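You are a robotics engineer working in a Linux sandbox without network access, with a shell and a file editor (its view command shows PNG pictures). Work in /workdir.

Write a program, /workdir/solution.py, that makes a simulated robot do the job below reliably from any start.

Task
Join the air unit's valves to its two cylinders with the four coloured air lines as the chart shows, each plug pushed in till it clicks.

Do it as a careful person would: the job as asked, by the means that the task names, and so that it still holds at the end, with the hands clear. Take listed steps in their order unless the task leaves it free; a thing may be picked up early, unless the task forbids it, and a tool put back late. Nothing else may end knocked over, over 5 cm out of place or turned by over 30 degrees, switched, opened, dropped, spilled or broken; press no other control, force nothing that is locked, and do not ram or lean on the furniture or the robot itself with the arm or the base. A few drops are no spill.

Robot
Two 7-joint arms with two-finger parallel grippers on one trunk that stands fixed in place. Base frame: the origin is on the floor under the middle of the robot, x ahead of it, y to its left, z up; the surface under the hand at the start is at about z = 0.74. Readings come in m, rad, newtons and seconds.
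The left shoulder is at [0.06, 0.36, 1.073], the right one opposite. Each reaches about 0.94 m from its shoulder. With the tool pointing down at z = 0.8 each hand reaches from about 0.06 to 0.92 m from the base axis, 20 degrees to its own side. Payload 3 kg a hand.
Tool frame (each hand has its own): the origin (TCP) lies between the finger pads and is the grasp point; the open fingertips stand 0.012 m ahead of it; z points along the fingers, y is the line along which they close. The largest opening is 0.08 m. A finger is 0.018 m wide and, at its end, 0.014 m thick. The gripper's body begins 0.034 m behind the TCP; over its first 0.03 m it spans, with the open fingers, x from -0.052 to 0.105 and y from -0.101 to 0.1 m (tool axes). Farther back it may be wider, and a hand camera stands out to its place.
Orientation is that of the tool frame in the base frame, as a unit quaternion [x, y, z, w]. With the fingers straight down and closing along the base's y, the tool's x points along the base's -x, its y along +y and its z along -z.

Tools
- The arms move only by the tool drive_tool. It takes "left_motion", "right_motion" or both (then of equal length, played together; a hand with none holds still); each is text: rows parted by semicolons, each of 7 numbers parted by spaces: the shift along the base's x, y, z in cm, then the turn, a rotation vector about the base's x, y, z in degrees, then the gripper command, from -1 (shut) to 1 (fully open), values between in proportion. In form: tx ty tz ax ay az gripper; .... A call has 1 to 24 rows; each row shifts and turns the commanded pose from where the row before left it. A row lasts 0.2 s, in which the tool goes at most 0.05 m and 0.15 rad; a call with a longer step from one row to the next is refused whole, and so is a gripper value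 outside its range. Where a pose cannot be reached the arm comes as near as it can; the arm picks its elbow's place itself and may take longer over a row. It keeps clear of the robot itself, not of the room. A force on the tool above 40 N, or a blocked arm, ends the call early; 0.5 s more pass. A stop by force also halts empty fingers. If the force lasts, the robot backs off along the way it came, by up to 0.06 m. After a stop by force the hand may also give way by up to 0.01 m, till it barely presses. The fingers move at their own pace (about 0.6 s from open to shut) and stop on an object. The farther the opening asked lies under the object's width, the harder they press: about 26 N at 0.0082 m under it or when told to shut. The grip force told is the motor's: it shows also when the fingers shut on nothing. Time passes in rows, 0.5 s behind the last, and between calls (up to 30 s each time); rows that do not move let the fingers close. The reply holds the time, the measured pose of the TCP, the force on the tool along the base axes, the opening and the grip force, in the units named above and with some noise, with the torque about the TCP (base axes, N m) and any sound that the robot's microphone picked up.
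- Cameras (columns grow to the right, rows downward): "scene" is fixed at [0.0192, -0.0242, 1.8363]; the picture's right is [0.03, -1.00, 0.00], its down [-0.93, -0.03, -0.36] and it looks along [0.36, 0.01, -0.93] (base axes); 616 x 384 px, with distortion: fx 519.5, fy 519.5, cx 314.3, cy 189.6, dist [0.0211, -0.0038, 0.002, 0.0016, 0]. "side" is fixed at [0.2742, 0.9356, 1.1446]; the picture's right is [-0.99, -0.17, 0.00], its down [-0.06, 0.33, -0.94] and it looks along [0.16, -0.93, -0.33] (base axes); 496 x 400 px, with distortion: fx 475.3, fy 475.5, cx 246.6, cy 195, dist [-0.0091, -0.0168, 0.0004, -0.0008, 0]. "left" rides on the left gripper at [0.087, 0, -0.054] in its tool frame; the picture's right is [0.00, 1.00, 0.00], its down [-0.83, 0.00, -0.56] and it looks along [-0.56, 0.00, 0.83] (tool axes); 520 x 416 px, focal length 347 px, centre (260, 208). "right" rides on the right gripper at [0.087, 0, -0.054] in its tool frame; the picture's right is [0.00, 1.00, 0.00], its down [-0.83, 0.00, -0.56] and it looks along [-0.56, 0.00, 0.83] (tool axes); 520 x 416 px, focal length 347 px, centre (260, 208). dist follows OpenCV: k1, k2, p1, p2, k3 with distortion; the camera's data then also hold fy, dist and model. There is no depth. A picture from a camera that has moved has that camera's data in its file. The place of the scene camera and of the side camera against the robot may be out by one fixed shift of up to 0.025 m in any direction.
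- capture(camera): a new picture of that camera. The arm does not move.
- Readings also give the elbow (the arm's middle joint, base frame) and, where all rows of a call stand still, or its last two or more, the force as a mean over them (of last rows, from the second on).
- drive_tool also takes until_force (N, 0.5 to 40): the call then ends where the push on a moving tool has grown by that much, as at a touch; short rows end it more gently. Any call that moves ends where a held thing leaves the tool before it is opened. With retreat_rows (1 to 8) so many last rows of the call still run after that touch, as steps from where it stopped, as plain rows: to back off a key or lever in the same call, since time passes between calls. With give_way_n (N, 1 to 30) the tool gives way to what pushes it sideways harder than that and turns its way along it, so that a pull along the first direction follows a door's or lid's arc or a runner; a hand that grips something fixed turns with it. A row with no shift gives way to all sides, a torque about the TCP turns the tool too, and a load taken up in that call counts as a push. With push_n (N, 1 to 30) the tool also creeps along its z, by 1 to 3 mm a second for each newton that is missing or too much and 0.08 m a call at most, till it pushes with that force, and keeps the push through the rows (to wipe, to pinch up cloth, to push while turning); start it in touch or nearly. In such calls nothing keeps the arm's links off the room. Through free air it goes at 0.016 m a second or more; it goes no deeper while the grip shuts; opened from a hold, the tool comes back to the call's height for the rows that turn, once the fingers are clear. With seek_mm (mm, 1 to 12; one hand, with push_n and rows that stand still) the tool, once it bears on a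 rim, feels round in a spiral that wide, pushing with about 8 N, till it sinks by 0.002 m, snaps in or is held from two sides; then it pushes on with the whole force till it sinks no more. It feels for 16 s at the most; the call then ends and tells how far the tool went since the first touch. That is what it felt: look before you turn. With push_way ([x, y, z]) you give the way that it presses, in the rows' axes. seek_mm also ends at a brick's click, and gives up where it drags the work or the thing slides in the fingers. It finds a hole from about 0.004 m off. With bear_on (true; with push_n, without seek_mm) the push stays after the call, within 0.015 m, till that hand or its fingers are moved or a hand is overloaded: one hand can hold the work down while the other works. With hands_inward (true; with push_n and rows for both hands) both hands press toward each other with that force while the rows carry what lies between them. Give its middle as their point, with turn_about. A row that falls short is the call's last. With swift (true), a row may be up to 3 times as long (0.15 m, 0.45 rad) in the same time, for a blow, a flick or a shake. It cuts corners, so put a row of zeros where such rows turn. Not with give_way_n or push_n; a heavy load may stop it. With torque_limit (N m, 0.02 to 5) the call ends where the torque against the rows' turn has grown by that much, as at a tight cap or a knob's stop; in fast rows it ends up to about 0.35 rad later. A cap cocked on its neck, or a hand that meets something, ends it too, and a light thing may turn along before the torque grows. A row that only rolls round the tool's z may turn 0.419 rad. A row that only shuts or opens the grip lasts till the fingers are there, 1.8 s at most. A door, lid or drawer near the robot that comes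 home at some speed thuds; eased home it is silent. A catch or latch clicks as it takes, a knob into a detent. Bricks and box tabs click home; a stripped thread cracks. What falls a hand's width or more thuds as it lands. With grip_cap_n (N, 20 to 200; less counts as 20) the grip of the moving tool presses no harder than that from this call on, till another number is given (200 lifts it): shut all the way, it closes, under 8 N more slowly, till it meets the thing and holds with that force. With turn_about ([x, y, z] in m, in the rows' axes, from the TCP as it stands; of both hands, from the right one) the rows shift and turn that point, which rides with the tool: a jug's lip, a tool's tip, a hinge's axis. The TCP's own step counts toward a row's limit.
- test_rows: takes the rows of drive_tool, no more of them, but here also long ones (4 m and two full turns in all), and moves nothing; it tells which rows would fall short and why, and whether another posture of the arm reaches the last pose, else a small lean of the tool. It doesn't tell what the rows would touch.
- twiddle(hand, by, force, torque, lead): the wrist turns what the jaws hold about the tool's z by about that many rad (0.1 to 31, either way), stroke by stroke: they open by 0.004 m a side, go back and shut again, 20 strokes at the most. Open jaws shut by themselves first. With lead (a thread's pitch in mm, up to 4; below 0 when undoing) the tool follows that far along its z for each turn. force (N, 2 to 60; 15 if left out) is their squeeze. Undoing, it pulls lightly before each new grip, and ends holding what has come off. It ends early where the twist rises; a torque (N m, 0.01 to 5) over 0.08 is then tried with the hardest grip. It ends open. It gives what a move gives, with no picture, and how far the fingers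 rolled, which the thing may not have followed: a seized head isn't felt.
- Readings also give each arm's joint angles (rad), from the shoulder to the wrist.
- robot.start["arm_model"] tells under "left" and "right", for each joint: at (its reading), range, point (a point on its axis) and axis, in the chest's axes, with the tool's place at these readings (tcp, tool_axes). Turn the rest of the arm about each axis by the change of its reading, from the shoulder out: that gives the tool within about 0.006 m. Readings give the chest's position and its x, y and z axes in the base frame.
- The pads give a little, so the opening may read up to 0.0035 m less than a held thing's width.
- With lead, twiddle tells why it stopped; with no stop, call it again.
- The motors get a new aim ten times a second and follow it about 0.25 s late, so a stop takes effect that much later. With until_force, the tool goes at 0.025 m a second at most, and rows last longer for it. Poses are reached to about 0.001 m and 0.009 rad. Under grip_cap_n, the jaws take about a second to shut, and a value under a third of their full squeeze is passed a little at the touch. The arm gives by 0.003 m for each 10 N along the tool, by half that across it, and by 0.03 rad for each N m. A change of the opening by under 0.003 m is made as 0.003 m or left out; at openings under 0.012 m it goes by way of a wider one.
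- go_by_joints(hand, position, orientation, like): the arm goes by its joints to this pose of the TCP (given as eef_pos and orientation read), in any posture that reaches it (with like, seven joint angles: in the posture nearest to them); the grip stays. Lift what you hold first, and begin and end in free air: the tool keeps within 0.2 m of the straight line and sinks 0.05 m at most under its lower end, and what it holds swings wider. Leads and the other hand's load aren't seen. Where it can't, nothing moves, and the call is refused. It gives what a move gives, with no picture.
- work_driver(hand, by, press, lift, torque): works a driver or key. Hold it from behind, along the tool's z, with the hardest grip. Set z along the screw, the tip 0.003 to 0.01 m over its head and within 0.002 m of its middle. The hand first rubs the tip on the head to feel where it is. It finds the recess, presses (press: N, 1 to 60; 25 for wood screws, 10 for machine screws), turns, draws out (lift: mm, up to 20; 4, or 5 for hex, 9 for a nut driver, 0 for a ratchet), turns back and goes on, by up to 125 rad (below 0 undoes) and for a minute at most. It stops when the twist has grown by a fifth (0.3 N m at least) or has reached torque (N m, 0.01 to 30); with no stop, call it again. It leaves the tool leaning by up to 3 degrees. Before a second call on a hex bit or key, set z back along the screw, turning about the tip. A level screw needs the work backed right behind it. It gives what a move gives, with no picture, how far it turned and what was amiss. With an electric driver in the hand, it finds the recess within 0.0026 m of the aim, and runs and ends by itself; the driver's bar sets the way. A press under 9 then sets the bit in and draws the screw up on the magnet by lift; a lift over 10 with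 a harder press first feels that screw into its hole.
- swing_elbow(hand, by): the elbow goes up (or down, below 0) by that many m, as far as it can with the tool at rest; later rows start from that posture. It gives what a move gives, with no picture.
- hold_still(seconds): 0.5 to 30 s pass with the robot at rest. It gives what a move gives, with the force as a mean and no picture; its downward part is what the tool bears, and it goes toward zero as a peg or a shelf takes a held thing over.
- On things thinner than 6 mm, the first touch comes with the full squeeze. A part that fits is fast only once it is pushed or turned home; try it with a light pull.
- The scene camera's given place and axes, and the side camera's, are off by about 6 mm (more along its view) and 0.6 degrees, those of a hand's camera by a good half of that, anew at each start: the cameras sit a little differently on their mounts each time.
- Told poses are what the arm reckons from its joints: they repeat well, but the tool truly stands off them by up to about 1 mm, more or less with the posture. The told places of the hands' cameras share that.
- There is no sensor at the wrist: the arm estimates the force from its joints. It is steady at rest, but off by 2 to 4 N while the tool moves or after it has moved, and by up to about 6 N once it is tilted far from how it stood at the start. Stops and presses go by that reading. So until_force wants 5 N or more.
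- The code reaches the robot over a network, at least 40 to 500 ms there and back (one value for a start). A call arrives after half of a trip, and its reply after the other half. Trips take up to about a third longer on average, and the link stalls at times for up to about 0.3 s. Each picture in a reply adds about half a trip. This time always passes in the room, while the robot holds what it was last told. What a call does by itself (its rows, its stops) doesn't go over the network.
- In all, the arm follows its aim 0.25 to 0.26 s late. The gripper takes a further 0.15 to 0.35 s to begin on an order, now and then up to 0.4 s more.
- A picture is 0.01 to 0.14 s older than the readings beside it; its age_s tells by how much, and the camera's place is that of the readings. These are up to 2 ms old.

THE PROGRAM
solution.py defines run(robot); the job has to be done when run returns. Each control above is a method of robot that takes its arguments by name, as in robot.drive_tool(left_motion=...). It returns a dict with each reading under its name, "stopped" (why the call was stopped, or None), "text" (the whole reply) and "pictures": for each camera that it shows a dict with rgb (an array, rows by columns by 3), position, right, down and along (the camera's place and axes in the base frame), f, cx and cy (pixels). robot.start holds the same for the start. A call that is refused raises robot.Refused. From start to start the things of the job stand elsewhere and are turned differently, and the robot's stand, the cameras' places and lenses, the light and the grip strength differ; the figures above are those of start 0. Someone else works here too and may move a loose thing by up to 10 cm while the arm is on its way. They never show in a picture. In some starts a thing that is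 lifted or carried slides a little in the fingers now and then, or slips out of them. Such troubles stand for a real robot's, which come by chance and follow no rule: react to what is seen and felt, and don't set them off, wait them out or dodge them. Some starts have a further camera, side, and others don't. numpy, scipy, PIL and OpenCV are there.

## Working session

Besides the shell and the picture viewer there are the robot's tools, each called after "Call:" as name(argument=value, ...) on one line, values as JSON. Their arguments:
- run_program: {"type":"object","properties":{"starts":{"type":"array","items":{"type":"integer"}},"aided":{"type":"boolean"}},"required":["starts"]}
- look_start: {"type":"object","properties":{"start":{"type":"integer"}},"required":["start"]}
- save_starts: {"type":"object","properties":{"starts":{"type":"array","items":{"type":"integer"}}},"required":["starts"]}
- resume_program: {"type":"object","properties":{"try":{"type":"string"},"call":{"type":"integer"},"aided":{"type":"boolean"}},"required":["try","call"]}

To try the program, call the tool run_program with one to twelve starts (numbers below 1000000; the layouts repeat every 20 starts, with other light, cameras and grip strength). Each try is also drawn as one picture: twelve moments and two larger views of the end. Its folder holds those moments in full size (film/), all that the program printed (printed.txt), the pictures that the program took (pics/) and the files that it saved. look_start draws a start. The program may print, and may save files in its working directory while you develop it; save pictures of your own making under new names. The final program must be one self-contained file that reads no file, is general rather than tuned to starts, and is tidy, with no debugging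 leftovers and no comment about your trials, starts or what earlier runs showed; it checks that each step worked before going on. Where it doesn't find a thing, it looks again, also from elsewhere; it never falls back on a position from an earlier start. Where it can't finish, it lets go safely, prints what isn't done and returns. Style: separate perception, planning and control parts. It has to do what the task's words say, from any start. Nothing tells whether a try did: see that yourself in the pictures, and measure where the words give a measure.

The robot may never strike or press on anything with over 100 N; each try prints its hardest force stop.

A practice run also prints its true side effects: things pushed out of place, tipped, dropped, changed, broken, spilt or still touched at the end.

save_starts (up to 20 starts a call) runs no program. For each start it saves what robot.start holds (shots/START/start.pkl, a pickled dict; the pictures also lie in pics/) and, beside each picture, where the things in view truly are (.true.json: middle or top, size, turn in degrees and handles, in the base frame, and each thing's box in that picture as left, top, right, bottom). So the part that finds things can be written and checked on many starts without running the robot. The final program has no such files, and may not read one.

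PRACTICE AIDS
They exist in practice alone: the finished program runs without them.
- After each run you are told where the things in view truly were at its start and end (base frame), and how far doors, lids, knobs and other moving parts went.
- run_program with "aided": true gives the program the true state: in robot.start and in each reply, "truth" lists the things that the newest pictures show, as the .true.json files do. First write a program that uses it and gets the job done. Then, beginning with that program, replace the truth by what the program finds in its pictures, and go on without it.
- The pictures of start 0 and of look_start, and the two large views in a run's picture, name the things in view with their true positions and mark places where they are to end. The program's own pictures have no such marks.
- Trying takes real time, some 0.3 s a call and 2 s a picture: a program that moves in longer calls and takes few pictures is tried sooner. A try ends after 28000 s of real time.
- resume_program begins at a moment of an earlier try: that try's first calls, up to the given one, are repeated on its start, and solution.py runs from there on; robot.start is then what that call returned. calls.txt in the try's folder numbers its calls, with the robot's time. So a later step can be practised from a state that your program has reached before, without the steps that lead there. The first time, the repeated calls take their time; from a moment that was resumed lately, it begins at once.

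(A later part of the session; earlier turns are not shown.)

```bash
cd /workdir; cat src/2_plan.py src/3_act.py src/9_dbg.py
```

```text
# ======================================================================================
# Planning
# ======================================================================================

SHOULDER = np.array([0.06, 0.36, 1.073])
WRIST = np.array([0.0, 0.0, -0.207])    # in tool axes
WRIST_OFFSET = 0.088                    # from there toward the shoulder, to where the forearm ends

LEAN = np.radians(6)                    # lifts the gripper's front over the valves' buttons
STEEP_LEAN = np.radians(17)             # for a plug that lies close under the ports
BACK_LEAN = np.radians(-16)             # for a plug that lies close to the shoulder
HOVER = 0.09
HANG_HEIGHT = 0.37                      # a line held at this height hangs free of the table
LIFT_OFF = (0.295, 0.345)               # between these heights its other plug leaves the table

# The unit's left half as blocks on the table: (x from, x to, y from, y to, top).
UNIT_BLOCKS = ((-0.022, 0.088, 0.0, 0.25, 0.004), (0.009, 0.057, 0.115, 0.21, 0.055), (0.022, 0.042, 0.21, 0.24, 0.04),
               (0.009, 0.085, 0.0, 0.078, 0.056), (0.022, 0.05, 0.0, 0.076, 0.087))
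CHART_BLOCKS = ((-0.11, 0.16, -0.22, 0.22, 0.07), (-0.06, 0.16, -0.22, 0.22, 0.14),
                (-0.02, 0.16, -0.22, 0.22, 0.21), (0.02, 0.16, -0.22, 0.22, 0.28))


# ---- Room to move ---------------------------------------------------------------------

def wrist_heading(hand, pose):
    """The tool's heading, counted the way round that the wrist can turn, and what is left of its range."""
    x, y, _ = pose.position - SHOULDER * [1, SIDES[hand], 1]
    middle = np.arctan2(y, x) - SIDES[hand] * np.radians(45)
    turn = wrapped(pose.heading - middle)
    return middle + turn, np.radians(155) - abs(turn)


def strain(hand, *poses):
    """How badly these poses suit the arm: more as it is stretched, folded or twisted, infinite out of reach."""
    x, y, z = (np.array([pose.to_base(WRIST) for pose in poses]) - SHOULDER * [1, SIDES[hand], 1]).T
    outward = np.hypot(x, y) - WRIST_OFFSET
    longest, shortest = np.hypot(outward, z).max(), np.hypot(outward, np.maximum(z, 0)).min()
    turn_left = min(wrist_heading(hand, pose)[1] for pose in poses)
    if longest > 0.705 or shortest < 0.185 or turn_left < 0:
        return np.inf
    return 2 * longest + 50 * max(0.0, 0.215 - shortest) + 6 * max(0.0, 0.3 - turn_left)


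def poses_between(hand, start, end, spacing):
    """Evenly spaced poses from start to end."""
    swing = (wrist_heading(hand, end)[0] - wrist_heading(hand, start)[0]) * UP
    tilt = (Rotation.from_rotvec(-swing) * Rotation.from_matrix(end.axes @ start.axes.T)).as_rotvec()
    shift = end.position - start.position
    count = int(np.ceil(max(np.linalg.norm(shift) / spacing, np.linalg.norm(swing + tilt) / 0.125, 1)))
    return [Pose(start.position + share * shift,
                 (Rotation.from_rotvec(share * swing) * Rotation.from_rotvec(share * tilt)).as_matrix() @ start.axes)
            for share in np.linspace(0, 1, count + 1)]


def hand_underside(opening):
    """Points on the fingers, the gripper's body, its camera and the wrist, in tool axes."""
    def sheet(x_from, x_to, half_width, z):
        return grid(np.linspace(x_from, x_to, int((x_to - x_from) / 0.008) + 2),
                    np.linspace(-half_width, half_width, int(half_width / 0.004) + 2), [z])

    finger = np.vstack([grid([-0.009, 0, 0.009], [0, 0.007, 0.014], [0.012]), grid([-0.011, 0.011], [0.018], [-0.005]),
                        grid([-0.012, 0.012], [0.025], [-0.02])]) + [0, opening / 2, 0]
    wrist = [[0.09 * np.cos(a), 0.09 * np.sin(a), z] for a in np.arange(0, 6.2, 0.3) for z in (-0.1, -0.2)]
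    return np.vstack([finger, finger * [1, -1, 1], sheet(-0.032, 0.032, 0.102, -0.034),
                      sheet(-0.052, -0.036, 0.04, -0.04), sheet(0.065, 0.105, 0.025, -0.036), wrist])


class Room:
    """What the hands must keep off: the unit, the plugs in its ports and the chart."""

    def __init__(self, unit, chart, filled_ports):
        self.unit, self.chart, self.filled_ports = unit, chart, filled_ports
        blocks = [*UNIT_BLOCKS, *[(x0, x1, -y1, -y0, top) for x0, x1, y0, y1, top in UNIT_BLOCKS]]
        blocks += [(0.0, 0.009, y - 0.009, y + 0.009, 0.051) for y in PORT_OFFSETS]
        blocks += [(-0.036, 0.0, y - 0.0075, y + 0.0075, 0.0495) for y in PORT_OFFSETS[sorted(filled_ports)]]
        self.solids = [(unit.frame, np.array(blocks))] + ([(chart.frame, np.array(CHART_BLOCKS))] if chart else [])

    def distance(self, points):
        """From the nearest of these points to the nearest block; below 0 inside one."""
        nearest = np.inf
        for frame, blocks in self.solids:
            x, y, z = frame.to_local(points).T[..., None]
            gaps = np.stack([np.maximum(blocks[:, 0] - x, x - blocks[:, 1]),
                             np.maximum(blocks[:, 2] - y, y - blocks[:, 3]), z - blocks[:, 4]])
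            nearest = min(nearest, (np.linalg.norm(np.maximum(gaps, 0), axis=0) + np.minimum(gaps.max(0), 0)).min())
        return nearest

    def clearance(self, pose, opening):
        return self.distance(pose.to_base(hand_underside(opening)))

    def spot(self, x, y, z, heading=0.0, lean=LEAN):
        """A pose of the tool, given in the unit's frame."""
        return tool_pose(self.unit.frame.to_base([x, y, z]), self.unit.heading + heading, lean)

    def parking(self, hand):
        """Where a hand waits, out of the other one's way."""
        return self.spot(-0.12, 0.52 * SIDES[hand], HANG_HEIGHT, lean=0.0)

    def raised(self, pose, height):
        return pose.shifted(max(0.0, self.unit.table + height - pose.position[2]) * UP)

    def route(self, hand, start, end):
        """Up, across and down, no higher than it has to be."""
        for height in (0.075, 0.12, 0.2, HANG_HEIGHT):
            across = [self.raised(start, height), self.raised(end, height)]
            if all(self.clearance(pose, 0.04) > 0.012 for pose in poses_between(hand, *across, 0.02)):
                break
        return [*across, end]

    def seated_port(self, colour):
        """The port that holds one plug of that line, or None."""
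        return next((port for port in self.chart.lines[colour] if port in self.filled_ports), None)


# ---- Grasps ---------------------------------------------------------------------------

@dataclass(frozen=True)
class Grasp:
    """A pose of the tool at a lying plug. grip is the TCP in the plug's frame."""
    pose: Pose
    lean: float
    grip: np.ndarray
    opening: float
    cost: float


def swept_by_fingers(pose, opening):
    """Points of the table that the fingers come down on and sweep as they shut."""
    points = grid(np.linspace(-0.01, 0.01, 9), np.linspace(0.006, opening / 2 + 0.015, 10), [0.012])
    return pose.to_base(np.vstack([points, points * [1, -1, 1]]))


def plan_grasp(hand, plug, view, room, backward=False):
    """The best way to take a lying plug, or None.

    The fingers may come down askew, as the plug turns into line when they shut.
    """
    grasps = []
    for skew, lean in grid(np.radians([0, -12, 12, -24, 24, -36, 36]), [LEAN, STEEP_LEAN, BACK_LEAN]):
        fingertips = 0.012 * np.cos(lean) + 0.009 * abs(np.sin(lean))
        grip = np.array([0.012 * skew ** 2 - 0.002, 0.0, fingertips + 0.0022 - PLUG_RADIUS])
        pose = tool_pose(plug_frame(plug).to_base(grip), plug.heading + skew + backward * np.pi, lean)
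        if strain(hand, pose) == np.inf:
            continue
        for play in (0.012, 0.007):
            opening = play + 2 * (PLUG_RADIUS / np.cos(skew) + 0.009 * abs(np.tan(skew)))
            clearance = room.clearance(pose, opening)
            if clearance > 0.001:
                cost = (abs(skew) + 4 * abs(lean - LEAN) + 5 * (lean < 0) + 30 * (0.012 - play)
                        + 200 * max(0.0, 0.007 - clearance) + 30 * litter(view, swept_by_fingers(pose, opening), plug))
                grasps.append(Grasp(pose, lean, grip, opening, cost))
    return min(grasps, key=lambda grasp: grasp.cost, default=None)


def held_plug(tool, grasp, colour):
    """Where the plug is if the tool still holds it as it was grasped."""
    return Plug(colour, upright_pose(tool.position, tool.heading).to_base(-grasp.grip), tool.heading)


def seating_pose(room, port, tool, grasp, plug):
    """The tool's pose with the held plug home in that port; None if the plug has slid or tipped too far."""
    grip = plug_frame(plug).to_local(tool.position)
    pose = tool_pose(plug_frame(plug_in_port(room.unit, port, plug.colour)).to_base(grip), room.unit.heading,
                     grasp.lean - np.clip(plug.pitch, -np.radians(12), grasp.lean - np.radians(3)))
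    firm = np.linalg.norm(grip - grasp.grip) < 0.0052 and -np.radians(14) < plug.pitch < np.radians(7)
    return pose if firm and room.clearance(pose, 2 * PLUG_RADIUS) > 0.001 else None


# ---- Carrying a line ------------------------------------------------------------------

def lifting_route(room, grasp):
    """Lifts a line where it lies, clear of the unit, till it hangs, and takes it to the front of the unit."""
    x, y, _ = room.unit.frame.to_local(grasp.position)
    if x > -0.07 and abs(y) > 0.25:
        x, y = min(x, 0.06), np.sign(y) * max(abs(y), 0.31)
    else:
        x = np.clip(x, -0.1, -0.07)
    return [grasp.shifted(0.05 * UP), *(room.spot(x, y, height) for height in (*LIFT_OFF, HANG_HEIGHT)),
            room.spot(min(x, -0.07), y, HANG_HEIGHT)]


def landing_route(room, first, second, beyond):
    """Lowers a hanging line to its first port from that far beyond the second, where its other plug comes to lie.

    The hand moves on as it sinks, so the tube stays taut while that plug tips over.
    """
    y, span = PORT_OFFSETS[first], PORT_OFFSETS[second] - PORT_OFFSETS[first]
    slope = ((-0.075, 0.0, HANG_HEIGHT), (-0.075, 0.0, LIFT_OFF[1]), (-0.08, 0.04, 0.32), (-0.1, 0.11, 0.275),
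             (-0.13, 0.15, 0.19), (-0.14, np.inf, 0.095))
    return [room.spot(x, y + np.sign(span) * max(abs(span) + beyond - gone, 0.0), z, lean=LEAN if z > 0.25 else -LEAN)
            for x, gone, z in slope]


def landing_zone(room, first, second):
    """Points of the table that the line will cover as it comes down."""
    near, far = PORT_OFFSETS[first], PORT_OFFSETS[second]
    far += np.sign(far - near) * 0.07
    return room.unit.frame.to_base(grid(np.linspace(-0.18, -0.08, 6), np.linspace(near, far, 12), [0.0]))


def dragging_route(room, hand, start, end):
    """A low arc to just over the end; from behind the ports it goes out and round the unit."""
    x, y, _ = room.unit.frame.to_local(start.position)
    if x > 0:
        y, heading = np.sign(y) * max(abs(y), 0.35), start.heading - room.unit.heading
        beside, before = (room.spot(along, y, 0.05, heading, 0.0) for along in (min(x, 0.15), -0.06))
        way = [*room.route(hand, start, beside)[:-1], before]
    else:
        between = poses_between(hand, start, end, 0.02)
        way = [between[len(between) // 2].shifted(0.04 * UP)]
    return [*way, end.shifted(0.03 * UP), end.shifted(0.006 * UP)]


def free_spot(room, hand, views, colour, point, heading=0.0):
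    """A bare place of the table before the unit and near that point, where a plug of that line can be laid."""
    y, port = np.clip(room.unit.frame.to_local(point)[1], -0.2, 0.2), room.seated_port(colour)
    if port is not None:
        y = np.clip(y, PORT_OFFSETS[port] - 0.13, PORT_OFFSETS[port] + 0.13)
    patch = grid(np.linspace(-0.04, 0.04, 21), np.linspace(-0.04, 0.04, 21), [0.0])
    others = [other for other in HUES if other != colour]

    def cost(spot):
        pose = room.spot(*spot, heading)
        return (40 * max(litter(view, pose.position + patch, colours=others) for view in views)
                + 6 * abs(spot[1] - y) + 10 * abs(spot[0] + 0.13) + min(strain(hand, pose), 10))

    return min(grid([-0.1, -0.13, -0.16], y + np.arange(-0.09, 0.091, 0.03), [0.0]), key=cost)


# ---- What to do next ------------------------------------------------------------------

@dataclass(frozen=True)
class Carry:
    """Take this end with this hand to this port, or with no port to a free spot.

    A line whose other end is loose too is lifted till it hangs, and is then lowered along the landing.
    """
    end: LooseEnd
    hand: str
    backward: bool
    port: object
    landing: list
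    cost: float

    @property
    def key(self):
        return self.end.plug.colour, self.hand, self.backward, self.port


@dataclass(frozen=True)
class Drag:
    """Pinch a tube at the first pose and draw it to the second, which brings its plug to where it can be taken."""
    OPENING = 0.02
    spot: TubeSpot
    hand: str
    start: Pose
    end: Pose
    cost: float

    @property
    def key(self):
        return self.spot.colour, self.hand, round(self.spot.rest / 0.03)


def plan_carries(colour, ends, room):
    """All ways to take a plug of that line. ends holds each colour's loose ends."""
    others = [end for other in ends if other != colour for end in ends[other]]
    buried = any(lies_under(own.view, colour, own.tube, other.plug.colour, other.tube)
                 for own in ends[colour] for other in others)
    ports, carries = room.chart.lines[colour], []
    for end, hand, backward in product(ends[colour], HANDS, (False, True)):
        grasp = plan_grasp(hand, end.plug, end.view, room, backward)
        if grasp is None:
            continue
        cost = grasp.cost + 2.5 * buried
        carries.append(Carry(end, hand, backward, None, [], cost + 9 + strain(hand, grasp.pose)))
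        for port, other_port in (ports, ports[::-1]):
            if backward or grasp.lean < 0 or port in room.filled_ports:
                continue
            poses = [grasp.pose, *(room.spot(x, PORT_OFFSETS[port], PORT_HEIGHT) for x in (-0.055, -0.02))]
            if other_port in room.filled_ports:
                carries.append(Carry(end, hand, backward, port, [], cost + strain(hand, *poses)))
                continue
            poses += lifting_route(room, grasp.pose)
            first_cost = cost + 4 + landing_cost(end, others, room, port, other_port)
            for beyond in (0.055, 0.03, 0.0):
                landing = landing_route(room, port, other_port, beyond)
                carries.append(Carry(end, hand, backward, port, landing,
                                     first_cost - 18 * beyond + strain(hand, *poses, *landing)))
    return [carry for carry in carries if carry.cost < np.inf]


def landing_cost(end, others, room, first, second):
    """Counts against a line curling the wrong way, other lines in the way, and a long line laid before a short one.

    A line that itself lies before the unit is better taken early.
    """
    wrong_curl = (1 - end.curl * np.sign(PORT_OFFSETS[second] - PORT_OFFSETS[first])) / 2
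    zone = landing_zone(room, first, second)[:, None, :2]
    in_the_way = any(np.linalg.norm(zone - other.tube[:, :2], axis=2).min() < 0.025 for other in others)
    covers = any(port not in room.filled_ports for port in range(min(first, second) + 1, max(first, second)))
    x, y, _ = room.unit.frame.to_local(end.plug.centre)
    before_unit = x < 0 and abs(y) < 0.24
    return 4 * wrong_curl + 3 * in_the_way + 2.5 * covers + 0.6 * (first not in VALVE_PORTS) - 1.2 * before_unit


def plan_drags(spots, room, views):
    """All ways to draw a line by one of these spots of its tube, till its loose plug lies in the open."""
    drags, unit = [], room.unit
    for spot, hand in product(spots, HANDS):
        seated = room.seated_port(spot.colour)
        if seated is None:
            side, toward = np.sign(unit.frame.to_local(spot.point)[1]), spot.point
        else:
            side = np.sign(PORT_OFFSETS[list(room.chart.lines[spot.colour])].mean() - PORT_OFFSETS[seated])
            toward = unit.port(seated) + side * TUBE_LENGTH * unit.frame.axes[:, 1]
        heading = unit.heading + side * np.interp(spot.rest, [0.05, 0.13], np.radians([50, 90]))
        goal = (unit.frame.to_base(free_spot(room, hand, views, spot.colour, toward))
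                - min(spot.rest, 0.09) * direction(heading) + 0.016 * UP)
        others, turn = [other for other in HUES if other != spot.colour], wrapped(heading - spot.heading)
        if np.linalg.norm(goal - spot.point) < 0.03 and abs(turn) < 0.5:
            continue
        if seated is not None:
            tail = plug_frame(plug_in_port(unit, seated, spot.colour)).to_base([PLUG_TAIL, 0, 0])
            if np.linalg.norm(goal - tail) > TUBE_LENGTH - spot.rest:
                continue
        for skew, half_turn in grid(np.radians([0, -30, 30]), [0, np.pi]):
            start = tool_pose(spot.point + (0.013 - TUBE_RADIUS) * UP, spot.heading + skew + half_turn)
            end = tool_pose(goal, start.heading + turn)
            clearance = min(room.clearance(start, Drag.OPENING), room.clearance(end.shifted(0.006 * UP), Drag.OPENING))
            if clearance > 0.002 and abs(wrist_heading(hand, end)[0] - wrist_heading(hand, start)[0] - turn) < 1:
                clutter = litter(spot.view, swept_by_fingers(start, Drag.OPENING), colours=others)
                cost = (0 if seated is not None else 9) + 15 * spot.rest + abs(skew) + 60 * clutter
                drags.append(Drag(spot, hand, start, end, cost + strain(hand, start, end)))
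    return [drag for drag in drags if drag.cost < np.inf]


# ======================================================================================
# Control
# ======================================================================================

class Setback(Exception):
    """A step did not work; the message says what was seen or felt."""


def steps_along(hand, poses, spacing):
    """The (shift, turn) of each row that takes the hand through these poses."""
    path = poses[:1]
    for pose in poses[1:]:
        repeated = np.allclose(pose.position, path[-1].position) and np.allclose(pose.axes, path[-1].axes)
        if pose is poses[-1] or not repeated:
            path += poses_between(hand, path[-1], pose, spacing)[1:]
    return [np.r_[end.position - start.position, Rotation.from_matrix(end.axes @ start.axes.T).as_rotvec()]
            for start, end in zip(path, path[1:])]


class Arms:
    """Both arms with their grippers, cameras and the microphone."""
    ROW_SECONDS = 0.2
    ROWS_PER_CALL = 24
    ROWS_PER_SWING = 6
    FULL_OPENING = 0.08
    GIVE_PER_NEWTON = 0.00036

    def __init__(self, robot):
        self.robot = robot
        self.reading = robot.start
        self.asked_opening = {hand: self.FULL_OPENING for hand in HANDS}
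        self.mount_error = {hand: np.zeros(4) for hand in HANDS}
        self.aim_ahead = {}
        self.clicks = self.pops = 0

    def pose(self, hand):
        return Pose(np.array(self.reading[f"{hand}_eef_pos"]),
                    Rotation.from_quat(self.reading[f"{hand}_orientation"]).as_matrix())

    def opening(self, hand):
        return self.reading[f"{hand}_opening"]

    def snapshot(self, hand):
        """A new picture with the readings that belong to it."""
        return self.robot.capture(camera=hand)["pictures"][hand], self.pose(hand), self.opening(hand)

    def look(self, hand):
        return View(*self.snapshot(hand), self.mount_error[hand])

    def command(self, control, **arguments):
        """Calls one of the robot's controls, and keeps its readings and what was heard."""
        try:
            self.reading = control(**arguments)
        except self.robot.Refused as refusal:
            raise Setback(f"a move was refused: {refusal}") from refusal
        heard = " ".join(line for line in self.reading["text"].splitlines() if line.startswith("heard"))
        self.clicks += "snap" in heard or "click" in heard
        self.pops += "pop" in heard

    def drive(self, steps, **options):
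        """Plays each hand's steps, all hands together. Returns why that ended early, or None."""
        count = max(map(len, steps.values()))
        for first in range(0, count, self.ROWS_PER_CALL):
            motions = {}
            for hand, own in steps.items():
                rows = (own + [np.zeros(6)] * count)[first:min(first + self.ROWS_PER_CALL, count)]
                grip = 2 * self.asked_opening[hand] / self.FULL_OPENING - 1
                motions[f"{hand}_motion"] = "; ".join(
                    " ".join(f"{value:.4f}" for value in (*row[:3] * 100, *np.degrees(row[3:]), grip)) for row in rows)
            self.command(self.robot.drive_tool, **motions, **options)
            if self.reading["stopped"]:
                return self.reading["stopped"]
        return None

    def follow(self, routes, speed=0.22, settle=0, steady=False, **options):
        """Takes each hand through its poses. Returns why that ended early, or None.

        With steady, each change of speed is spread over one swing of a hanging line, which keeps it calm.
        """
        steps = {}
        for hand, route in routes.items():
            own = steps_along(hand, [self.pose(hand), *route], speed * self.ROW_SECONDS)
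            if steady:
                spread = np.ones(self.ROWS_PER_SWING) / self.ROWS_PER_SWING
                own = list(np.apply_along_axis(np.convolve, 0, np.array(own), spread))
            own[0] = own[0] - self.aim_ahead.pop(hand, 0.0)
            steps[hand] = own + [np.zeros(6)] * settle
        return self.drive(steps, **options)

    def go(self, routes, **options):
        """Like follow, for hands that have to arrive."""
        stopped = self.follow(routes, **options)
        for hand, route in routes.items():
            miss = np.linalg.norm(self.pose(hand).position - route[-1].position)
            if stopped or miss > 0.008:
                raise Setback(f"the {hand} hand ended {miss:.3f} m short ({stopped or 'no stop was told'})")

    def set_opening(self, hand, opening):
        self.asked_opening[hand] = opening
        self.drive({hand: [np.zeros(6)] * 3})

    def push(self, hand, way, force, seek=False):
        """Presses straight that way; with seek, it first feels round for a hole.

        A plain push leaves the arm's aim ahead of the tool by as much as the arm gave. The next move takes that back.
        """
        options = {"seek_mm": 5} if seek else {}
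        stopped = self.drive({hand: [np.zeros(6)] * 8}, push_n=force, push_way=way.tolist(), **options)
        self.aim_ahead[hand] = 0.0 if seek or stopped else np.r_[self.GIVE_PER_NEWTON * force * way, 0, 0, 0]

    def raise_elbow(self, hand):
        """Brings back an elbow that has swung aside, where it would come to meet the trunk."""
        if abs(self.reading[f"{hand}_joint angles"][4]) > 0.4:
            self.command(self.robot.swing_elbow, hand=hand, by=0.2)

    def unwind(self, hand, pose):
        """Goes to that pose by the joints, in the posture nearest to the one at the start."""
        self.command(self.robot.go_by_joints, hand=hand, position=pose.position.tolist(),
                     orientation=Rotation.from_matrix(pose.axes).as_quat().tolist(),
                     like=list(self.robot.start[f"{hand}_joint angles"]))




import pickle as _pk
_LOG, _CALLS, _R = [], [], []
def log(*a):
    _LOG.append(f"[{len(_CALLS)}] " + ' '.join(map(str, a)))
class _Spy:
    def __init__(s, r): s.r = r; s.start = r.start; s.Refused = r.Refused
    def __getattr__(s, n):
        def f(**k):
            o = getattr(s.r, n)(**k)
            _CALLS.append((n, k, {a: b for a, b in o.items() if a != 'pictures'}))
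            for l in o['text'].splitlines():
                if l.startswith('heard'): log('   ', l)
            if o['stopped'] and 'as much as was asked' not in o['stopped'] and 'bears again' not in o['stopped']: log('    STOP', o['stopped'])
            return o
        return f
_run = run
_Job = Job.__init__
def _init(self, robot): _Job(self, robot); _R.append(self)
Job.__init__ = _init
_print = print
def print(*a): log('PRINT', *a); _print(*a)
def run(robot):
    try: _run(_Spy(robot))
    finally:
        j = _R[-1]
        open('log.txt', 'w').write('\n'.join(_LOG) + '\n')
        _pk.dump(dict(calls=_CALLS, mount=j.arms.mount_error, unit=j.unit and (j.unit.frame.position, j.unit.heading), chart=j.chart and (j.chart.frame.position, j.chart.frame.heading, j.chart.lines)), open('log.pkl', 'wb'))
```

```bash
cd /workdir; cat src/1_see.py
```

```text
# ======================================================================================
# Perception
# ======================================================================================

def white_balanced(rgb):
    """The picture scaled so that its prevailing colour, that of the grey table, is neutral."""
    image = rgb.astype(np.float32) + 4
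    pixels = image[::4, ::4].reshape(-1, 3)
    pixels = pixels[(pixels.max(1) < 245) & (pixels.min(1) > 45)]
    if len(pixels) < 200:
        return image / 255
    shares = pixels / pixels.mean(1, keepdims=True)
    off = np.abs(shares - np.median(shares, axis=0)).max(1)
    cast = np.median(shares[off <= max(0.08, np.median(off))], axis=0)
    return image / cast / 255


def sample(image, pixels):
    return map_coordinates(image, [pixels[..., 1], pixels[..., 0]], order=1, mode="nearest")


def ramp(value, low, high):
    return np.clip((value - low) / (high - low), 0, 1)


class View:
    """A picture of a hand's camera. mount_error: that camera's true shift in tool axes, and its roll."""

    def __init__(self, picture, tool, opening, mount_error):
        self.tool, self.opening = tool, opening
        self.position = np.array(picture["position"]) + tool.axes @ mount_error[:3]
        roll = Rotation.from_euler("z", mount_error[3]).as_matrix()
        self.axes = roll @ np.array([picture["right"], picture["down"], picture["along"]])
        self.focal, self.middle = picture["f"], np.array([picture["cx"], picture["cy"]], float)
        self.rgb = white_balanced(picture["rgb"])
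        self.grey = self.rgb.mean(2)
        self.hsv = cv2.cvtColor(self.rgb, cv2.COLOR_RGB2HSV)
        self.clear = self._not_fingers()
        self._tints = {}

    def project(self, points):
        seen = (np.asarray(points) - self.position) @ self.axes.T
        return self.middle + self.focal * seen[..., :2] / np.maximum(seen[..., 2:], 1e-3)

    def rays(self, pixels):
        flat = (np.asarray(pixels, float) - self.middle) / self.focal
        return flat @ self.axes[:2] + self.axes[2]

    def at_height(self, pixels, height):
        rays = self.rays(pixels)
        return self.position + rays * (height - self.position[2]) / np.minimum(rays[..., 2:], -1e-3)

    def shows(self, points):
        return sample(self.clear, self.project(points)) > 0.99

    def pixels_per_metre(self, point):
        return self.focal / max((point - self.position) @ self.axes[2], 1e-3)

    def tint(self, colour):
        """How surely each pixel has that colour, from 0 to 1."""
        if colour not in self._tints:
            hue, saturation, value = cv2.split(self.hsv)
            off = np.abs((hue - HUES[colour] + 180) % 360 - 180)
            width = {"red": 18, "yellow": 13, "green": 35, "blue": 22}[colour]
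            tint = ramp(off, width + 4, width - 4) * ramp(saturation, 0.25, 0.55) * ramp(value, 0.07, 0.13)
            self._tints[colour] = tint.astype(np.float32)
        return self._tints[colour]

    def colour_strength(self, colour):
        """How strongly each pixel leans toward that colour; unlike the tint, this still shows under a sheen."""
        pure = cv2.cvtColor(np.float32([[[HUES[colour], 1, 1]]]), cv2.COLOR_HSV2RGB)[0, 0]
        pure -= pure.mean()
        return np.maximum(self.rgb @ pure / (pure @ pure) / (self.grey + 0.3), 0).astype(np.float32)

    def _not_fingers(self):
        clear = np.zeros(self.grey.shape, np.float32)
        clear[1:-1, 1:-1] = 1
        tip = grid([-0.0095, 0.0095], [0.0, 0.016], [-0.006, 0.0125])
        link = np.vstack([grid([-0.0105, 0.0105], [0.007, 0.018], [-0.005]),
                          grid([-0.012, 0.012], [0.016, 0.032], [-0.034])])
        for side in (-1, 1):
            for part in (tip, link):
                corners = self.tool.to_base((part + [0, self.opening / 2, 0]) * [1, side, 1])
                cv2.fillConvexPoly(clear, cv2.convexHull(np.rint(self.project(corners)).astype(np.int32)), 0)
        return clear


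def blobs(mask):
    """Middles and areas of the patches of a mask."""
    _, _, stats, middles = cv2.connectedComponentsWithStats(mask.astype(np.uint8))
    return middles[1:], stats[1:, cv2.CC_STAT_AREA]


# ---- The hand camera's own place ------------------------------------------------------

def pad_outline(opening):
    """Points on the edges of both dark finger pads in tool axes, each with a point just outside."""
    edges_mm = (((8.55, 2.0, 10.3), (8.55, 8.0, 10.3), (0, 0, 1), 8),
                ((8.55, 9.5, 10.0), (8.55, 9.6, -3.0), (0, 1, 0), 12),
                ((6.5, 7.9, -5.6), (-7.0, 7.9, -5.6), (0, 1, 0), 10),
                ((-8.55, 1.5, -5.1), (-8.55, 7.0, -5.1), (-1, 0, 0), 6))
    rows = [(point, np.subtract(end, start), outward)
            for start, end, outward, count in edges_mm for point in np.linspace(start, end, count)]
    points, along, outward = (np.array(column) / 1000 for column in zip(*rows))
    points += [0, opening / 2, 0]
    return tuple(np.vstack([part, part * [1, -1, 1]]) for part in (points, along, outward))


def pad_edges(view):
    """The pads' outline in the base frame, and its outward normals in the picture."""
    local, along, outward = pad_outline(view.opening)
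    points = view.tool.to_base(local)
    told = view.project(points)
    normals = (view.project(view.tool.to_base(local + 0.01 * along)) - told)[:, ::-1] * [1, -1]
    normals /= np.linalg.norm(normals, axis=1, keepdims=True)
    sides = np.sign(((view.project(view.tool.to_base(local + outward)) - told) * normals).sum(1))
    return points, normals * sides[:, None]


def find_mount_error(views):
    """A hand camera's shift and roll off its told place, from the pads in uncorrected views, or None."""
    outlines = [(view, *pad_edges(view)) for view in views]

    def seen(view, points, error):
        pixels = view.project(points - (error[..., :3] @ view.tool.axes.T)[..., None, :])
        return pixels + error[..., None, 3:] * (pixels - view.middle)[..., ::-1] * [-1, 1]

    def contrast(image, pixels, across):
        return sample(image, pixels + across) - sample(image, pixels - across)

    sideways = np.arange(-0.012, 0.0121, 0.0007)
    shifts = grid(sideways, sideways, np.arange(-0.02, 0.0201, 0.002)) @ views[0].axes @ views[0].tool.axes
    errors = np.pad(shifts, ((0, 0), (0, 1)))
    scores = 0
    for view, points, normals in outlines:
        soft = cv2.GaussianBlur(np.sqrt(view.grey), (0, 0), 1.8)
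        scores = scores + np.clip(contrast(soft, seen(view, points, errors), normals), -0.06, 0.06).mean(1)
    error = errors[np.argmax(scores)]
    for reach in (5.0, 2.0):
        edges = []
        for view, points, normals in outlines:
            probes = seen(view, points, error) + np.linspace(-reach, reach, 41)[:, None, None] * normals
            steps = contrast(cv2.GaussianBlur(view.grey, (0, 0), 0.7), probes, 0.6 * normals)
            pixels = probes[steps.argmax(0), np.arange(len(points))]
            found = (steps.max(0) > 0.016) & (pixels[:, 1] < len(view.grey) - 3)
            edges.append((view, points[found], normals[found], pixels[found]))
        if sum(len(edge[1]) for edge in edges) < 20 * len(views):
            return None
        fit = least_squares(lambda e: np.concatenate([((seen(view, points, e) - pixels) * normals).sum(1)
                                                      for view, points, normals, pixels in edges]),
                            error, loss="soft_l1", f_scale=0.5, x_scale=1e-3)
        error = fit.x
    return error if np.median(np.abs(fit.fun)) < 1.3 else None


# ---- The air unit ---------------------------------------------------------------------

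def match_row(points, offsets, tolerance):
    """Lays a row of marks with these leftward offsets on points in a plane.

    Returns (score, middle, heading, index of the nearest point per mark) of the best fit, or None.
    """
    best = None
    gaps = offsets[:, None] - offsets[None, :]
    for left, right in grid(np.arange(len(points)), np.arange(len(points))):
        step = points[left] - points[right]
        length = np.linalg.norm(step)
        if step[1] <= 0.7 * length:
            continue
        for a, b in np.argwhere((np.abs(gaps - length) < tolerance) & (gaps > 0.04)):
            middle = (points[left] + points[right] - (offsets[a] + offsets[b]) * step / length) / 2
            misses = np.linalg.norm((middle + np.outer(offsets, step / length))[:, None] - points, axis=2)
            score = np.clip(1 - (misses.min(1) / tolerance) ** 2, 0, 1).sum()
            if best is None or score > best[0]:
                best = (score, middle, np.arctan2(-step[0], step[1]), misses.argmin(1))
    return best


def port_rings(view):
    """Pixels of the blue patches that have a port ring's size and lie beside brass."""
    middles, areas = blobs(view.tint("blue") * view.clear > 0.4)
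    brass = maximum_filter(view.tint("yellow"), 13)
    scales = np.array([view.pixels_per_metre(p) for p in view.at_height(middles, NOMINAL_TABLE + PORT_HEIGHT)])
    areas = areas / np.maximum(scales, 1) ** 2
    return middles[(areas > 15e-6) & (areas < 300e-6) & (sample(brass, middles) > 0.3)]


def find_unit(views):
    """The unit's rough place from its row of blue port rings, or None."""
    rings = [port_rings(view) for view in views]
    best = None
    for table in NOMINAL_TABLE + np.arange(-0.08, 0.081, 0.004):
        points = np.vstack([view.at_height(pixels, table + PORT_HEIGHT + 0.002) for view, pixels in zip(views, rings)])
        match = match_row(points[:, :2], PORT_OFFSETS, 0.006)
        if match and (best is None or match[0] > best[0]):
            best = (*match[:3], table)
    if best is None or best[0] < 5.2:
        return None
    _, middle, heading, table = best
    return Unit(upright_pose([*middle, table], heading))


def find_port_hole(view, unit, index, reach):
    """The pixel of an empty port's hole, sought within reach of where the unit has it, or None."""
    step, half = 0.00025, 26
    port = unit.port(index)
    span = np.arange(-half - round(reach / step), half + round(reach / step) + 1) * step
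    face = port + span[None, :, None] * unit.frame.axes[:, 1] + span[:, None, None] * UP
    pixels = view.project(face)
    patch = np.dstack([sample(np.ascontiguousarray(view.rgb[..., c]), pixels) for c in range(3)])
    radius = np.hypot(*np.meshgrid(*[np.arange(-half, half + 1) * step] * 2))
    shades = np.array([[0.16, 0.16, 0.17], [0.45, 0.46, 0.5], [0.1, 0.3, 0.55]], np.float32)
    model = shades[np.digitize(radius, [0.0031, 0.0039])]
    sight = (port - view.position) / np.linalg.norm(port - view.position)
    blur = 0.9 / view.pixels_per_metre(port) / step
    model = cv2.GaussianBlur(model, (0, 0), blur, sigmaY=blur / max(np.hypot(*sight[:2]), 0.3))
    scores = cv2.matchTemplate(patch, model, cv2.TM_CCOEFF_NORMED, mask=(radius <= 0.0062).astype(np.float32))
    scores = np.where(np.abs(scores) <= 1, scores, 0)
    row, column = np.unravel_index(scores.argmax(), scores.shape)
    ring = pixels[row:row + 2 * half + 1, column:column + 2 * half + 1][(radius > 0.0048) & (radius < 0.006)]
    if scores.max() < 0.6 or sample(view.clear, ring).min() < 0.99 or sample(view.tint("blue"), ring).mean() < 0.5:
        return None
    return pixels[row + half, column + half]


def refine_unit(unit, views, reach):
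    """Fits the unit to the port holes in close views. Returns it with the ports that agree."""
    holes = [(view, index, find_port_hole(view, unit, index, reach))
             for view in views for index in range(len(PORT_OFFSETS)) if view.shows([unit.port(index)])[0]]
    holes = [hole for hole in holes if hole[2] is not None]

    def moved(change):
        return Unit(upright_pose(unit.frame.position + change[:3], unit.heading + change[3]))

    def misses(change):
        placed = moved(change)
        return np.ravel([view.project(placed.port(index)) - pixel for view, index, pixel in holes])

    if not holes:
        return unit, []
    spread = np.array([1, 1, 1, 5]) * reach / 2
    fit = least_squares(lambda change: np.r_[misses(change), 0.5 * change / spread], np.zeros(4),
                        loss="soft_l1", x_scale=spread)
    errors = np.linalg.norm(misses(fit.x).reshape(-1, 2), axis=1)
    return moved(fit.x), [index for (_, index, _), error in zip(holes, errors) if error < 2.5]


def steadied_depth(unit, views):
    """Depth is what pictures tell least well: a table height that agrees with the told one is averaged with it."""
    sight = unit.frame.position + PORT_HEIGHT * UP - np.mean([view.position for view in views], axis=0)
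    off = NOMINAL_TABLE - unit.table
    return Unit(unit.frame.shifted(sight / sight[2] * off / 2)) if abs(off) < 0.004 else unit


# ---- The chart ------------------------------------------------------------------------

def read_chart(view, table):
    """The chart's place and its four connections, from the colours of its port dots, or None."""
    points, colours = [], []
    for colour in HUES:
        depth = cv2.distanceTransform((view.tint(colour) * view.clear > 0.3).astype(np.uint8), cv2.DIST_L2, 5)
        depth = cv2.GaussianBlur(depth, (0, 0), 1.0)
        for pixel in blobs((depth == maximum_filter(depth, 13)) & (depth > 1.8))[0]:
            point = view.at_height(pixel, table + CHART_DOT_HEIGHT)
            if 0.0032 < sample(depth, pixel[None])[0] / view.pixels_per_metre(point) < 0.008:
                points.append(point[:2])
                colours.append(colour)
    match = match_row(np.reshape(points, (-1, 2)), CHART_DOTS, 0.007)
    if match is None or match[0] < 7.05:
        return None
    _, middle, heading, dots = match
    lines = {}
    for colour in HUES:
        ports = [port for port, dot in enumerate(dots) if colours[dot] == colour]
        if len(ports) != 2 or (ports[0] in VALVE_PORTS) == (ports[1] in VALVE_PORTS):
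            return None
        lines[colour] = tuple(sorted(ports, key=lambda port: port not in VALVE_PORTS))
    return Chart(upright_pose([*middle, table], heading), lines)


# ---- The plugs ------------------------------------------------------------------------

def plug_frame(plug):
    side = direction(plug.heading + np.pi / 2)
    return Pose(plug.centre, np.column_stack([plug.axis, side, np.cross(plug.axis, side)]))


def plug_part_points(part):
    angles = np.linspace(0, 2 * np.pi, 20, endpoint=False)
    return np.array([[x, radius * np.cos(a), radius * np.sin(a)] for x, radius in part for a in angles])


class PlugPicture:
    """The piece of a view around a plug, against which drawings of that plug are compared."""
    ZOOM = 3
    TUBE = ((-0.023, TUBE_RADIUS), (PLUG_TAIL, TUBE_RADIUS))
    PARTS = [(plug_part_points(part), (part[0][0] + part[-1][0]) / 2, coloured)
             for part, coloured in ((TUBE, 1), (PLUG_SLEEVE, 0), (PLUG_BODY, 1), (PLUG_NUT, 0))]

    def __init__(self, view, plug):
        self.view = view
        self.scale = min(1.0, 1600 / view.pixels_per_metre(plug.centre))
        self.size = int(0.064 * view.pixels_per_metre(plug.centre) * self.scale)
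        self.corner = view.project(plug.centre) - self.size / 2 / self.scale
        pixels = self.corner + np.dstack(np.meshgrid(np.arange(self.size), np.arange(self.size))) / self.scale
        self.tint = sample(view.tint(plug.colour), pixels)
        self.clear = sample(view.clear, pixels)

    def drawing(self, plug):
        """How much of each pixel the plug's coloured parts would cover."""
        frame = plug_frame(plug)
        camera_along = frame.to_local(self.view.position)[0]
        canvas = np.zeros((self.size * self.ZOOM,) * 2, np.uint8)
        for points, _, coloured in sorted(self.PARTS, key=lambda part: -abs(part[1] - camera_along)):
            pixels = ((self.view.project(frame.to_base(points)) - self.corner) * self.scale + 0.5) * self.ZOOM - 0.5
            hull = cv2.convexHull(np.rint(np.clip(pixels, -1e4, 1e4) * 16).astype(np.int32))
            cv2.fillConvexPoly(canvas, hull, 255 * coloured, cv2.LINE_AA, 4)
        return cv2.resize(canvas, (self.size,) * 2, interpolation=cv2.INTER_AREA).astype(np.float32) / 255

    def likeness(self, plug):
        """Overlap of drawing and picture near the plug: 1 where they are the same, 0 where they don't meet."""
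        drawn = self.drawing(plug)
        near = np.minimum(4 * cv2.blur(drawn, (self.size // 14 * 2 + 1,) * 2), 1) * self.clear
        return (np.minimum(drawn, self.tint) * near).sum() / ((np.maximum(drawn, self.tint) * near).sum() + 1)


def fit_plug(plug, picture, freedoms):
    """The plug moved to where it best matches the picture, and its likeness there.

    Each freedom is a typical step: the shift of the centre, then the change of heading and of pitch.
    """
    freedoms = np.array(freedoms)

    def moved(amounts):
        change = amounts @ freedoms
        return Plug(plug.colour, plug.centre + change[:3], wrapped(plug.heading + change[3]), plug.pitch + change[4])

    def unlikeness(amounts):
        return -picture.likeness(moved(amounts))

    amounts = np.zeros(len(freedoms))
    for size in (1.0, -0.4):
        simplex = amounts + size * np.vstack([np.zeros(len(freedoms)), np.eye(len(freedoms))])
        fit = minimize(unlikeness, amounts, method="Nelder-Mead",
                       options={"initial_simplex": simplex, "xatol": 0.05, "fatol": 1e-3})
        amounts = fit.x
    return moved(amounts), -fit.fun


def tail_evidence(view, plug):
    """How clearly a black sleeve and then a thin tube follow behind the plug's body, from 0 to 1."""
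    frame = plug_frame(plug)
    sleeve = view.project(frame.to_base(grid(np.linspace(-0.017, -0.011, 7), [-0.001, 0, 0.001], [0.001])))
    body = view.project(frame.to_base(grid([-0.005, 0, 0.005], [-0.002, 0.002], [0.004])))
    value = np.ascontiguousarray(view.hsv[..., 2])
    dark = ramp(np.percentile(sample(value, sleeve), 15) / max(np.median(sample(value, body)), 0.05), 0.9, 0.6)
    behind = view.project(frame.to_base(grid(np.linspace(-0.036, -0.02, 5), np.linspace(-0.01, 0.01, 21), [0.0])))
    tube = ramp(sample(view.tint(plug.colour), behind).reshape(5, -1).max(1), 0.1, 0.5).mean()
    return (dark + tube) / 2


def hidden_by_chart(view, chart, point):
    outline = view.project(chart.frame.to_base(CHART_SHEET)).astype(np.float32)
    behind = (chart.frame.to_local(point) - CHART_SHEET[0])[0] > 0
    return behind and cv2.pointPolygonTest(outline, tuple(map(float, view.project(point))), False) >= 0


def find_plugs(view, colour, height, chart):
    """The plugs of that colour whose axes lie at about that height, the likeliest first."""
    depth = cv2.distanceTransform((view.tint(colour) * view.clear > 0.5).astype(np.uint8), cv2.DIST_L2, 5)
    depth = cv2.GaussianBlur(depth, (0, 0), 1.0)
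    lying_flat = [[0.002, 0, 0, 0, 0], [0, 0.002, 0, 0, 0], [0, 0, 0, 0.2, 0]]
    found = []
    for pixel in blobs((depth == maximum_filter(depth, 7)) & (depth > 2.0))[0]:
        centre = view.at_height(pixel, height)
        radius = sample(depth, pixel[None])[0] / view.pixels_per_metre(centre)
        if not 0.004 < radius < 0.011 or np.linalg.norm(centre - view.position) > 0.8:
            continue
        if hidden_by_chart(view, chart, centre) or any(np.linalg.norm(centre - p.centre) < 0.009 for _, p in found):
            continue
        guesses = [Plug(colour, centre, heading) for heading in np.linspace(-np.pi, np.pi, 24, endpoint=False)]
        picture = PlugPicture(view, guesses[0])
        guess = max(guesses, key=lambda g: picture.likeness(g) + 0.15 * tail_evidence(view, g))
        if picture.likeness(guess) < 0.45:
            continue
        fits = [fit_plug(g, picture, lying_flat) for g in (guess, replace(guess, heading=guess.heading + np.pi))]
        plug, likeness = max(fits, key=lambda fit: fit[1] + 0.3 * tail_evidence(view, fit[0]))
        evidence = tail_evidence(view, plug)
        whole = view.shows(plug.centre + np.outer([-0.02, 0.012], plug.axis)).all()
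        if whole and likeness > 0.65 and evidence > 0.6:
            found.append((likeness + 0.3 * evidence, plug))
    return [plug for _, plug in sorted(found, key=lambda item: -item[0])]


def find_held_plug(view, expected):
    """The plug between the fingers, as it has slid or tipped along the pads; None if it isn't there.

    It is placed by the edges where tube, sleeve, body and nut meet along its top; the last may lie below
    the picture. A slide along the line of sight hardly shows, so only the slide across it is sought.
    """
    forward, side = direction(expected.heading), direction(expected.heading + np.pi / 2)
    across = np.cross(side, expected.centre - view.position)
    shifts, pitches = grid(np.arange(-0.007, 0.0071, 0.0001), np.radians(np.arange(-20, 32, 0.5))).T
    centres = expected.centre + np.outer(shifts, across / np.linalg.norm(across))
    axes = np.outer(np.cos(pitches), forward) + np.outer(np.sin(pitches), UP)
    strength = cv2.blur(view.colour_strength(expected.colour), (5, 1))
    steps, faintest = [], 0.04
    for along, radius, sign in ((PLUG_TAIL + 0.001, TUBE_RADIUS, -1), (*PLUG_SLEEVE[-1], 1), (*PLUG_BODY[-1], -1)):
        pixels = view.project(centres + along * axes + radius * np.cross(axes, side))
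        steps.append(sum(sign * weight * (sample(strength, pixels + [0, rows]) - sample(strength, pixels - [0, rows]))
                         for rows, weight in ((1.0, 1.0), (2.5, 0.3))))
    steps = np.maximum(steps, 0)
    steps[-1, pixels[:, 1] > len(strength) - 3] = faintest
    best = np.argmax(np.sqrt(steps).sum(0) - pitches ** 2)
    return replace(expected, centre=centres[best], pitch=pitches[best]) if steps[:, best].min() >= faintest else None


def plug_in_port(unit, port, colour, gap=0.0):
    forward = direction(unit.heading)
    return Plug(colour, unit.port(port) - (PLUG_SHOULDER + gap) * forward, unit.heading)


def find_port_gap(view, unit, port, colour):
    """How far the plug of that colour in that port stands out from fully home; None if none is seen there."""
    home = plug_in_port(unit, port, colour)
    if not view.shows([home.centre])[0]:
        return None
    picture = PlugPicture(view, home)
    guess = max((plug_in_port(unit, port, colour, gap) for gap in np.arange(0, 0.0121, 0.003)), key=picture.likeness)
    freedoms = [[*0.002 * direction(unit.heading + turn), 0, 0] for turn in (0, np.pi / 2)]
    plug, likeness = fit_plug(guess, picture, freedoms)
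    along, across, _ = plug_frame(home).to_local(plug.centre)
    return -along if likeness > 0.55 and abs(across) < 0.005 and -0.014 < along < 0.006 else None


# ---- The tubes ------------------------------------------------------------------------

def trace_tube(view, plug, table):
    """Follows the tube from a plug. Returns points along it and how far it has turned to the left."""
    step, bends = TRACE_STEP, np.radians(np.arange(-40, 41, 4))
    turns, tint = grid(bends, bends[::2]), view.tint(plug.colour) * view.clear
    point, heading = plug.centre + PLUG_TAIL * plug.axis, plug.heading + np.pi
    points = [point]
    while len(points) * step < TUBE_LENGTH:
        headings = heading + turns[:, :1] + turns[:, 1:] * np.repeat([0, 1, 2], 2)
        ahead = point + np.cumsum(step / 2 * np.stack([np.cos(headings), np.sin(headings), 0 * headings], -1), axis=1)
        ahead[..., 2] = max(table + TUBE_RADIUS, point[2] - 0.003)
        tints = sample(tint, view.project(ahead)).mean(1)
        best = np.argmax(tints - 0.25 * turns[:, 0] ** 2 - 0.15 * np.diff(turns)[:, 0] ** 2)
        if tints[best] < 0.1:
            break
        point, heading = ahead[best, 1], headings[best, 1]
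        points.append(point)
    return np.array(points), heading - plug.heading - np.pi


def lies_under(view, colour, points, other_colour, other_points):
    """Whether the other line is seen on top where the two cross."""
    own, other = (np.linspace(p[:-1], p[1:], 5, endpoint=False).reshape(-1, 3) for p in (points, other_points))
    if not len(own) or not len(other):
        return False
    crossing = view.project(own[np.linalg.norm(own[:, None, :2] - other[:, :2], axis=2).min(1) < 0.0025])
    lead = sample(view.tint(other_colour), crossing) - sample(view.tint(colour), crossing)
    return len(lead) > 0 and lead.max() > 0.3 and lead.mean() > 0


def litter(view, points, plug=None, colours=tuple(HUES)):
    """The share of these points of the table where a line of those colours lies, apart from that plug."""
    counted = view.clear.copy()
    if plug:
        body = view.project(plug_frame(plug).to_base(1.2 * plug_part_points(PLUG_BODY)))
        cv2.fillConvexPoly(counted, cv2.convexHull(np.rint(body).astype(np.int32)), 0)
    pixels = view.project(points)
    tints = np.max([sample(view.tint(colour), pixels) for colour in colours], axis=0)
    return float(np.mean(tints * sample(counted, pixels)))


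def find_loose_ends(views, colour, unit, chart, filled_ports):
    """The ends of that line which lie on the table, each from the view that shows it best."""
    height, sightings = unit.table + PLUG_RADIUS, []
    seated = [plug_in_port(unit, port, colour).centre for port in filled_ports.intersection(chart.lines[colour])]
    for view in views:
        for plug in find_plugs(view, colour, height, chart):
            on_table = unit.frame.to_local(plug.centre)[0] > -TABLE_DEPTH
            if on_table and all(np.linalg.norm(plug.centre - view.at_height(view.project(centre), height)) > 0.015
                                and np.linalg.norm(plug.centre - centre) < TUBE_LENGTH + 0.05 for centre in seated):
                sightings.append((view, plug))
    distinct = []
    for view, plug in sorted(sightings, key=lambda s: np.linalg.norm(s[1].centre - s[0].position)):
        if all(view is seen_in or np.linalg.norm(plug.centre - other.centre) > 0.013 for seen_in, other in distinct):
            distinct.append((view, plug))
    ends = []
    for view, plug in distinct:
        tube, turn = trace_tube(view, plug, unit.table)
        offsets = [plug_frame(plug).to_local(other.centre)[1] for _, other in distinct if other is not plug]
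        curl = -turn / np.pi if len(tube) >= 30 or not offsets else offsets[0] / 0.03
        ends.append(LooseEnd(plug, view, tube, float(np.clip(curl, -1, 1))))
    return ends


def find_tube_spots(views, colour, unit, chart, filled_ports, ends):
    """Places where that line's tube lies on the table, followed from its loose ends and from its seated plug."""
    traces = [(end.view, end.tube, True) for end in ends]
    for port in filled_ports.intersection(chart.lines[colour]):
        seated = plug_in_port(unit, port, colour)
        traces.append(max(((view, trace_tube(view, seated, unit.table)[0], False) for view in views),
                          key=lambda trace: len(trace[1])))
    spots = []
    for view, points, from_loose_end in traces:
        for index in range(3, len(points) - 1, 2):
            x, _, z = unit.frame.to_local(points[index])
            way = (points[index + 1] - points[index - 1]) * (-1 if from_loose_end else 1)
            rest = (index * TRACE_STEP if from_loose_end else TUBE_LENGTH - index * TRACE_STEP) - PLUG_TAIL
            if x > 0.012 - TABLE_DEPTH and z < 2 * TUBE_RADIUS:
                spots.append(TubeSpot(colour, points[index], np.arctan2(way[1], way[0]), rest, view))
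    return spots
```

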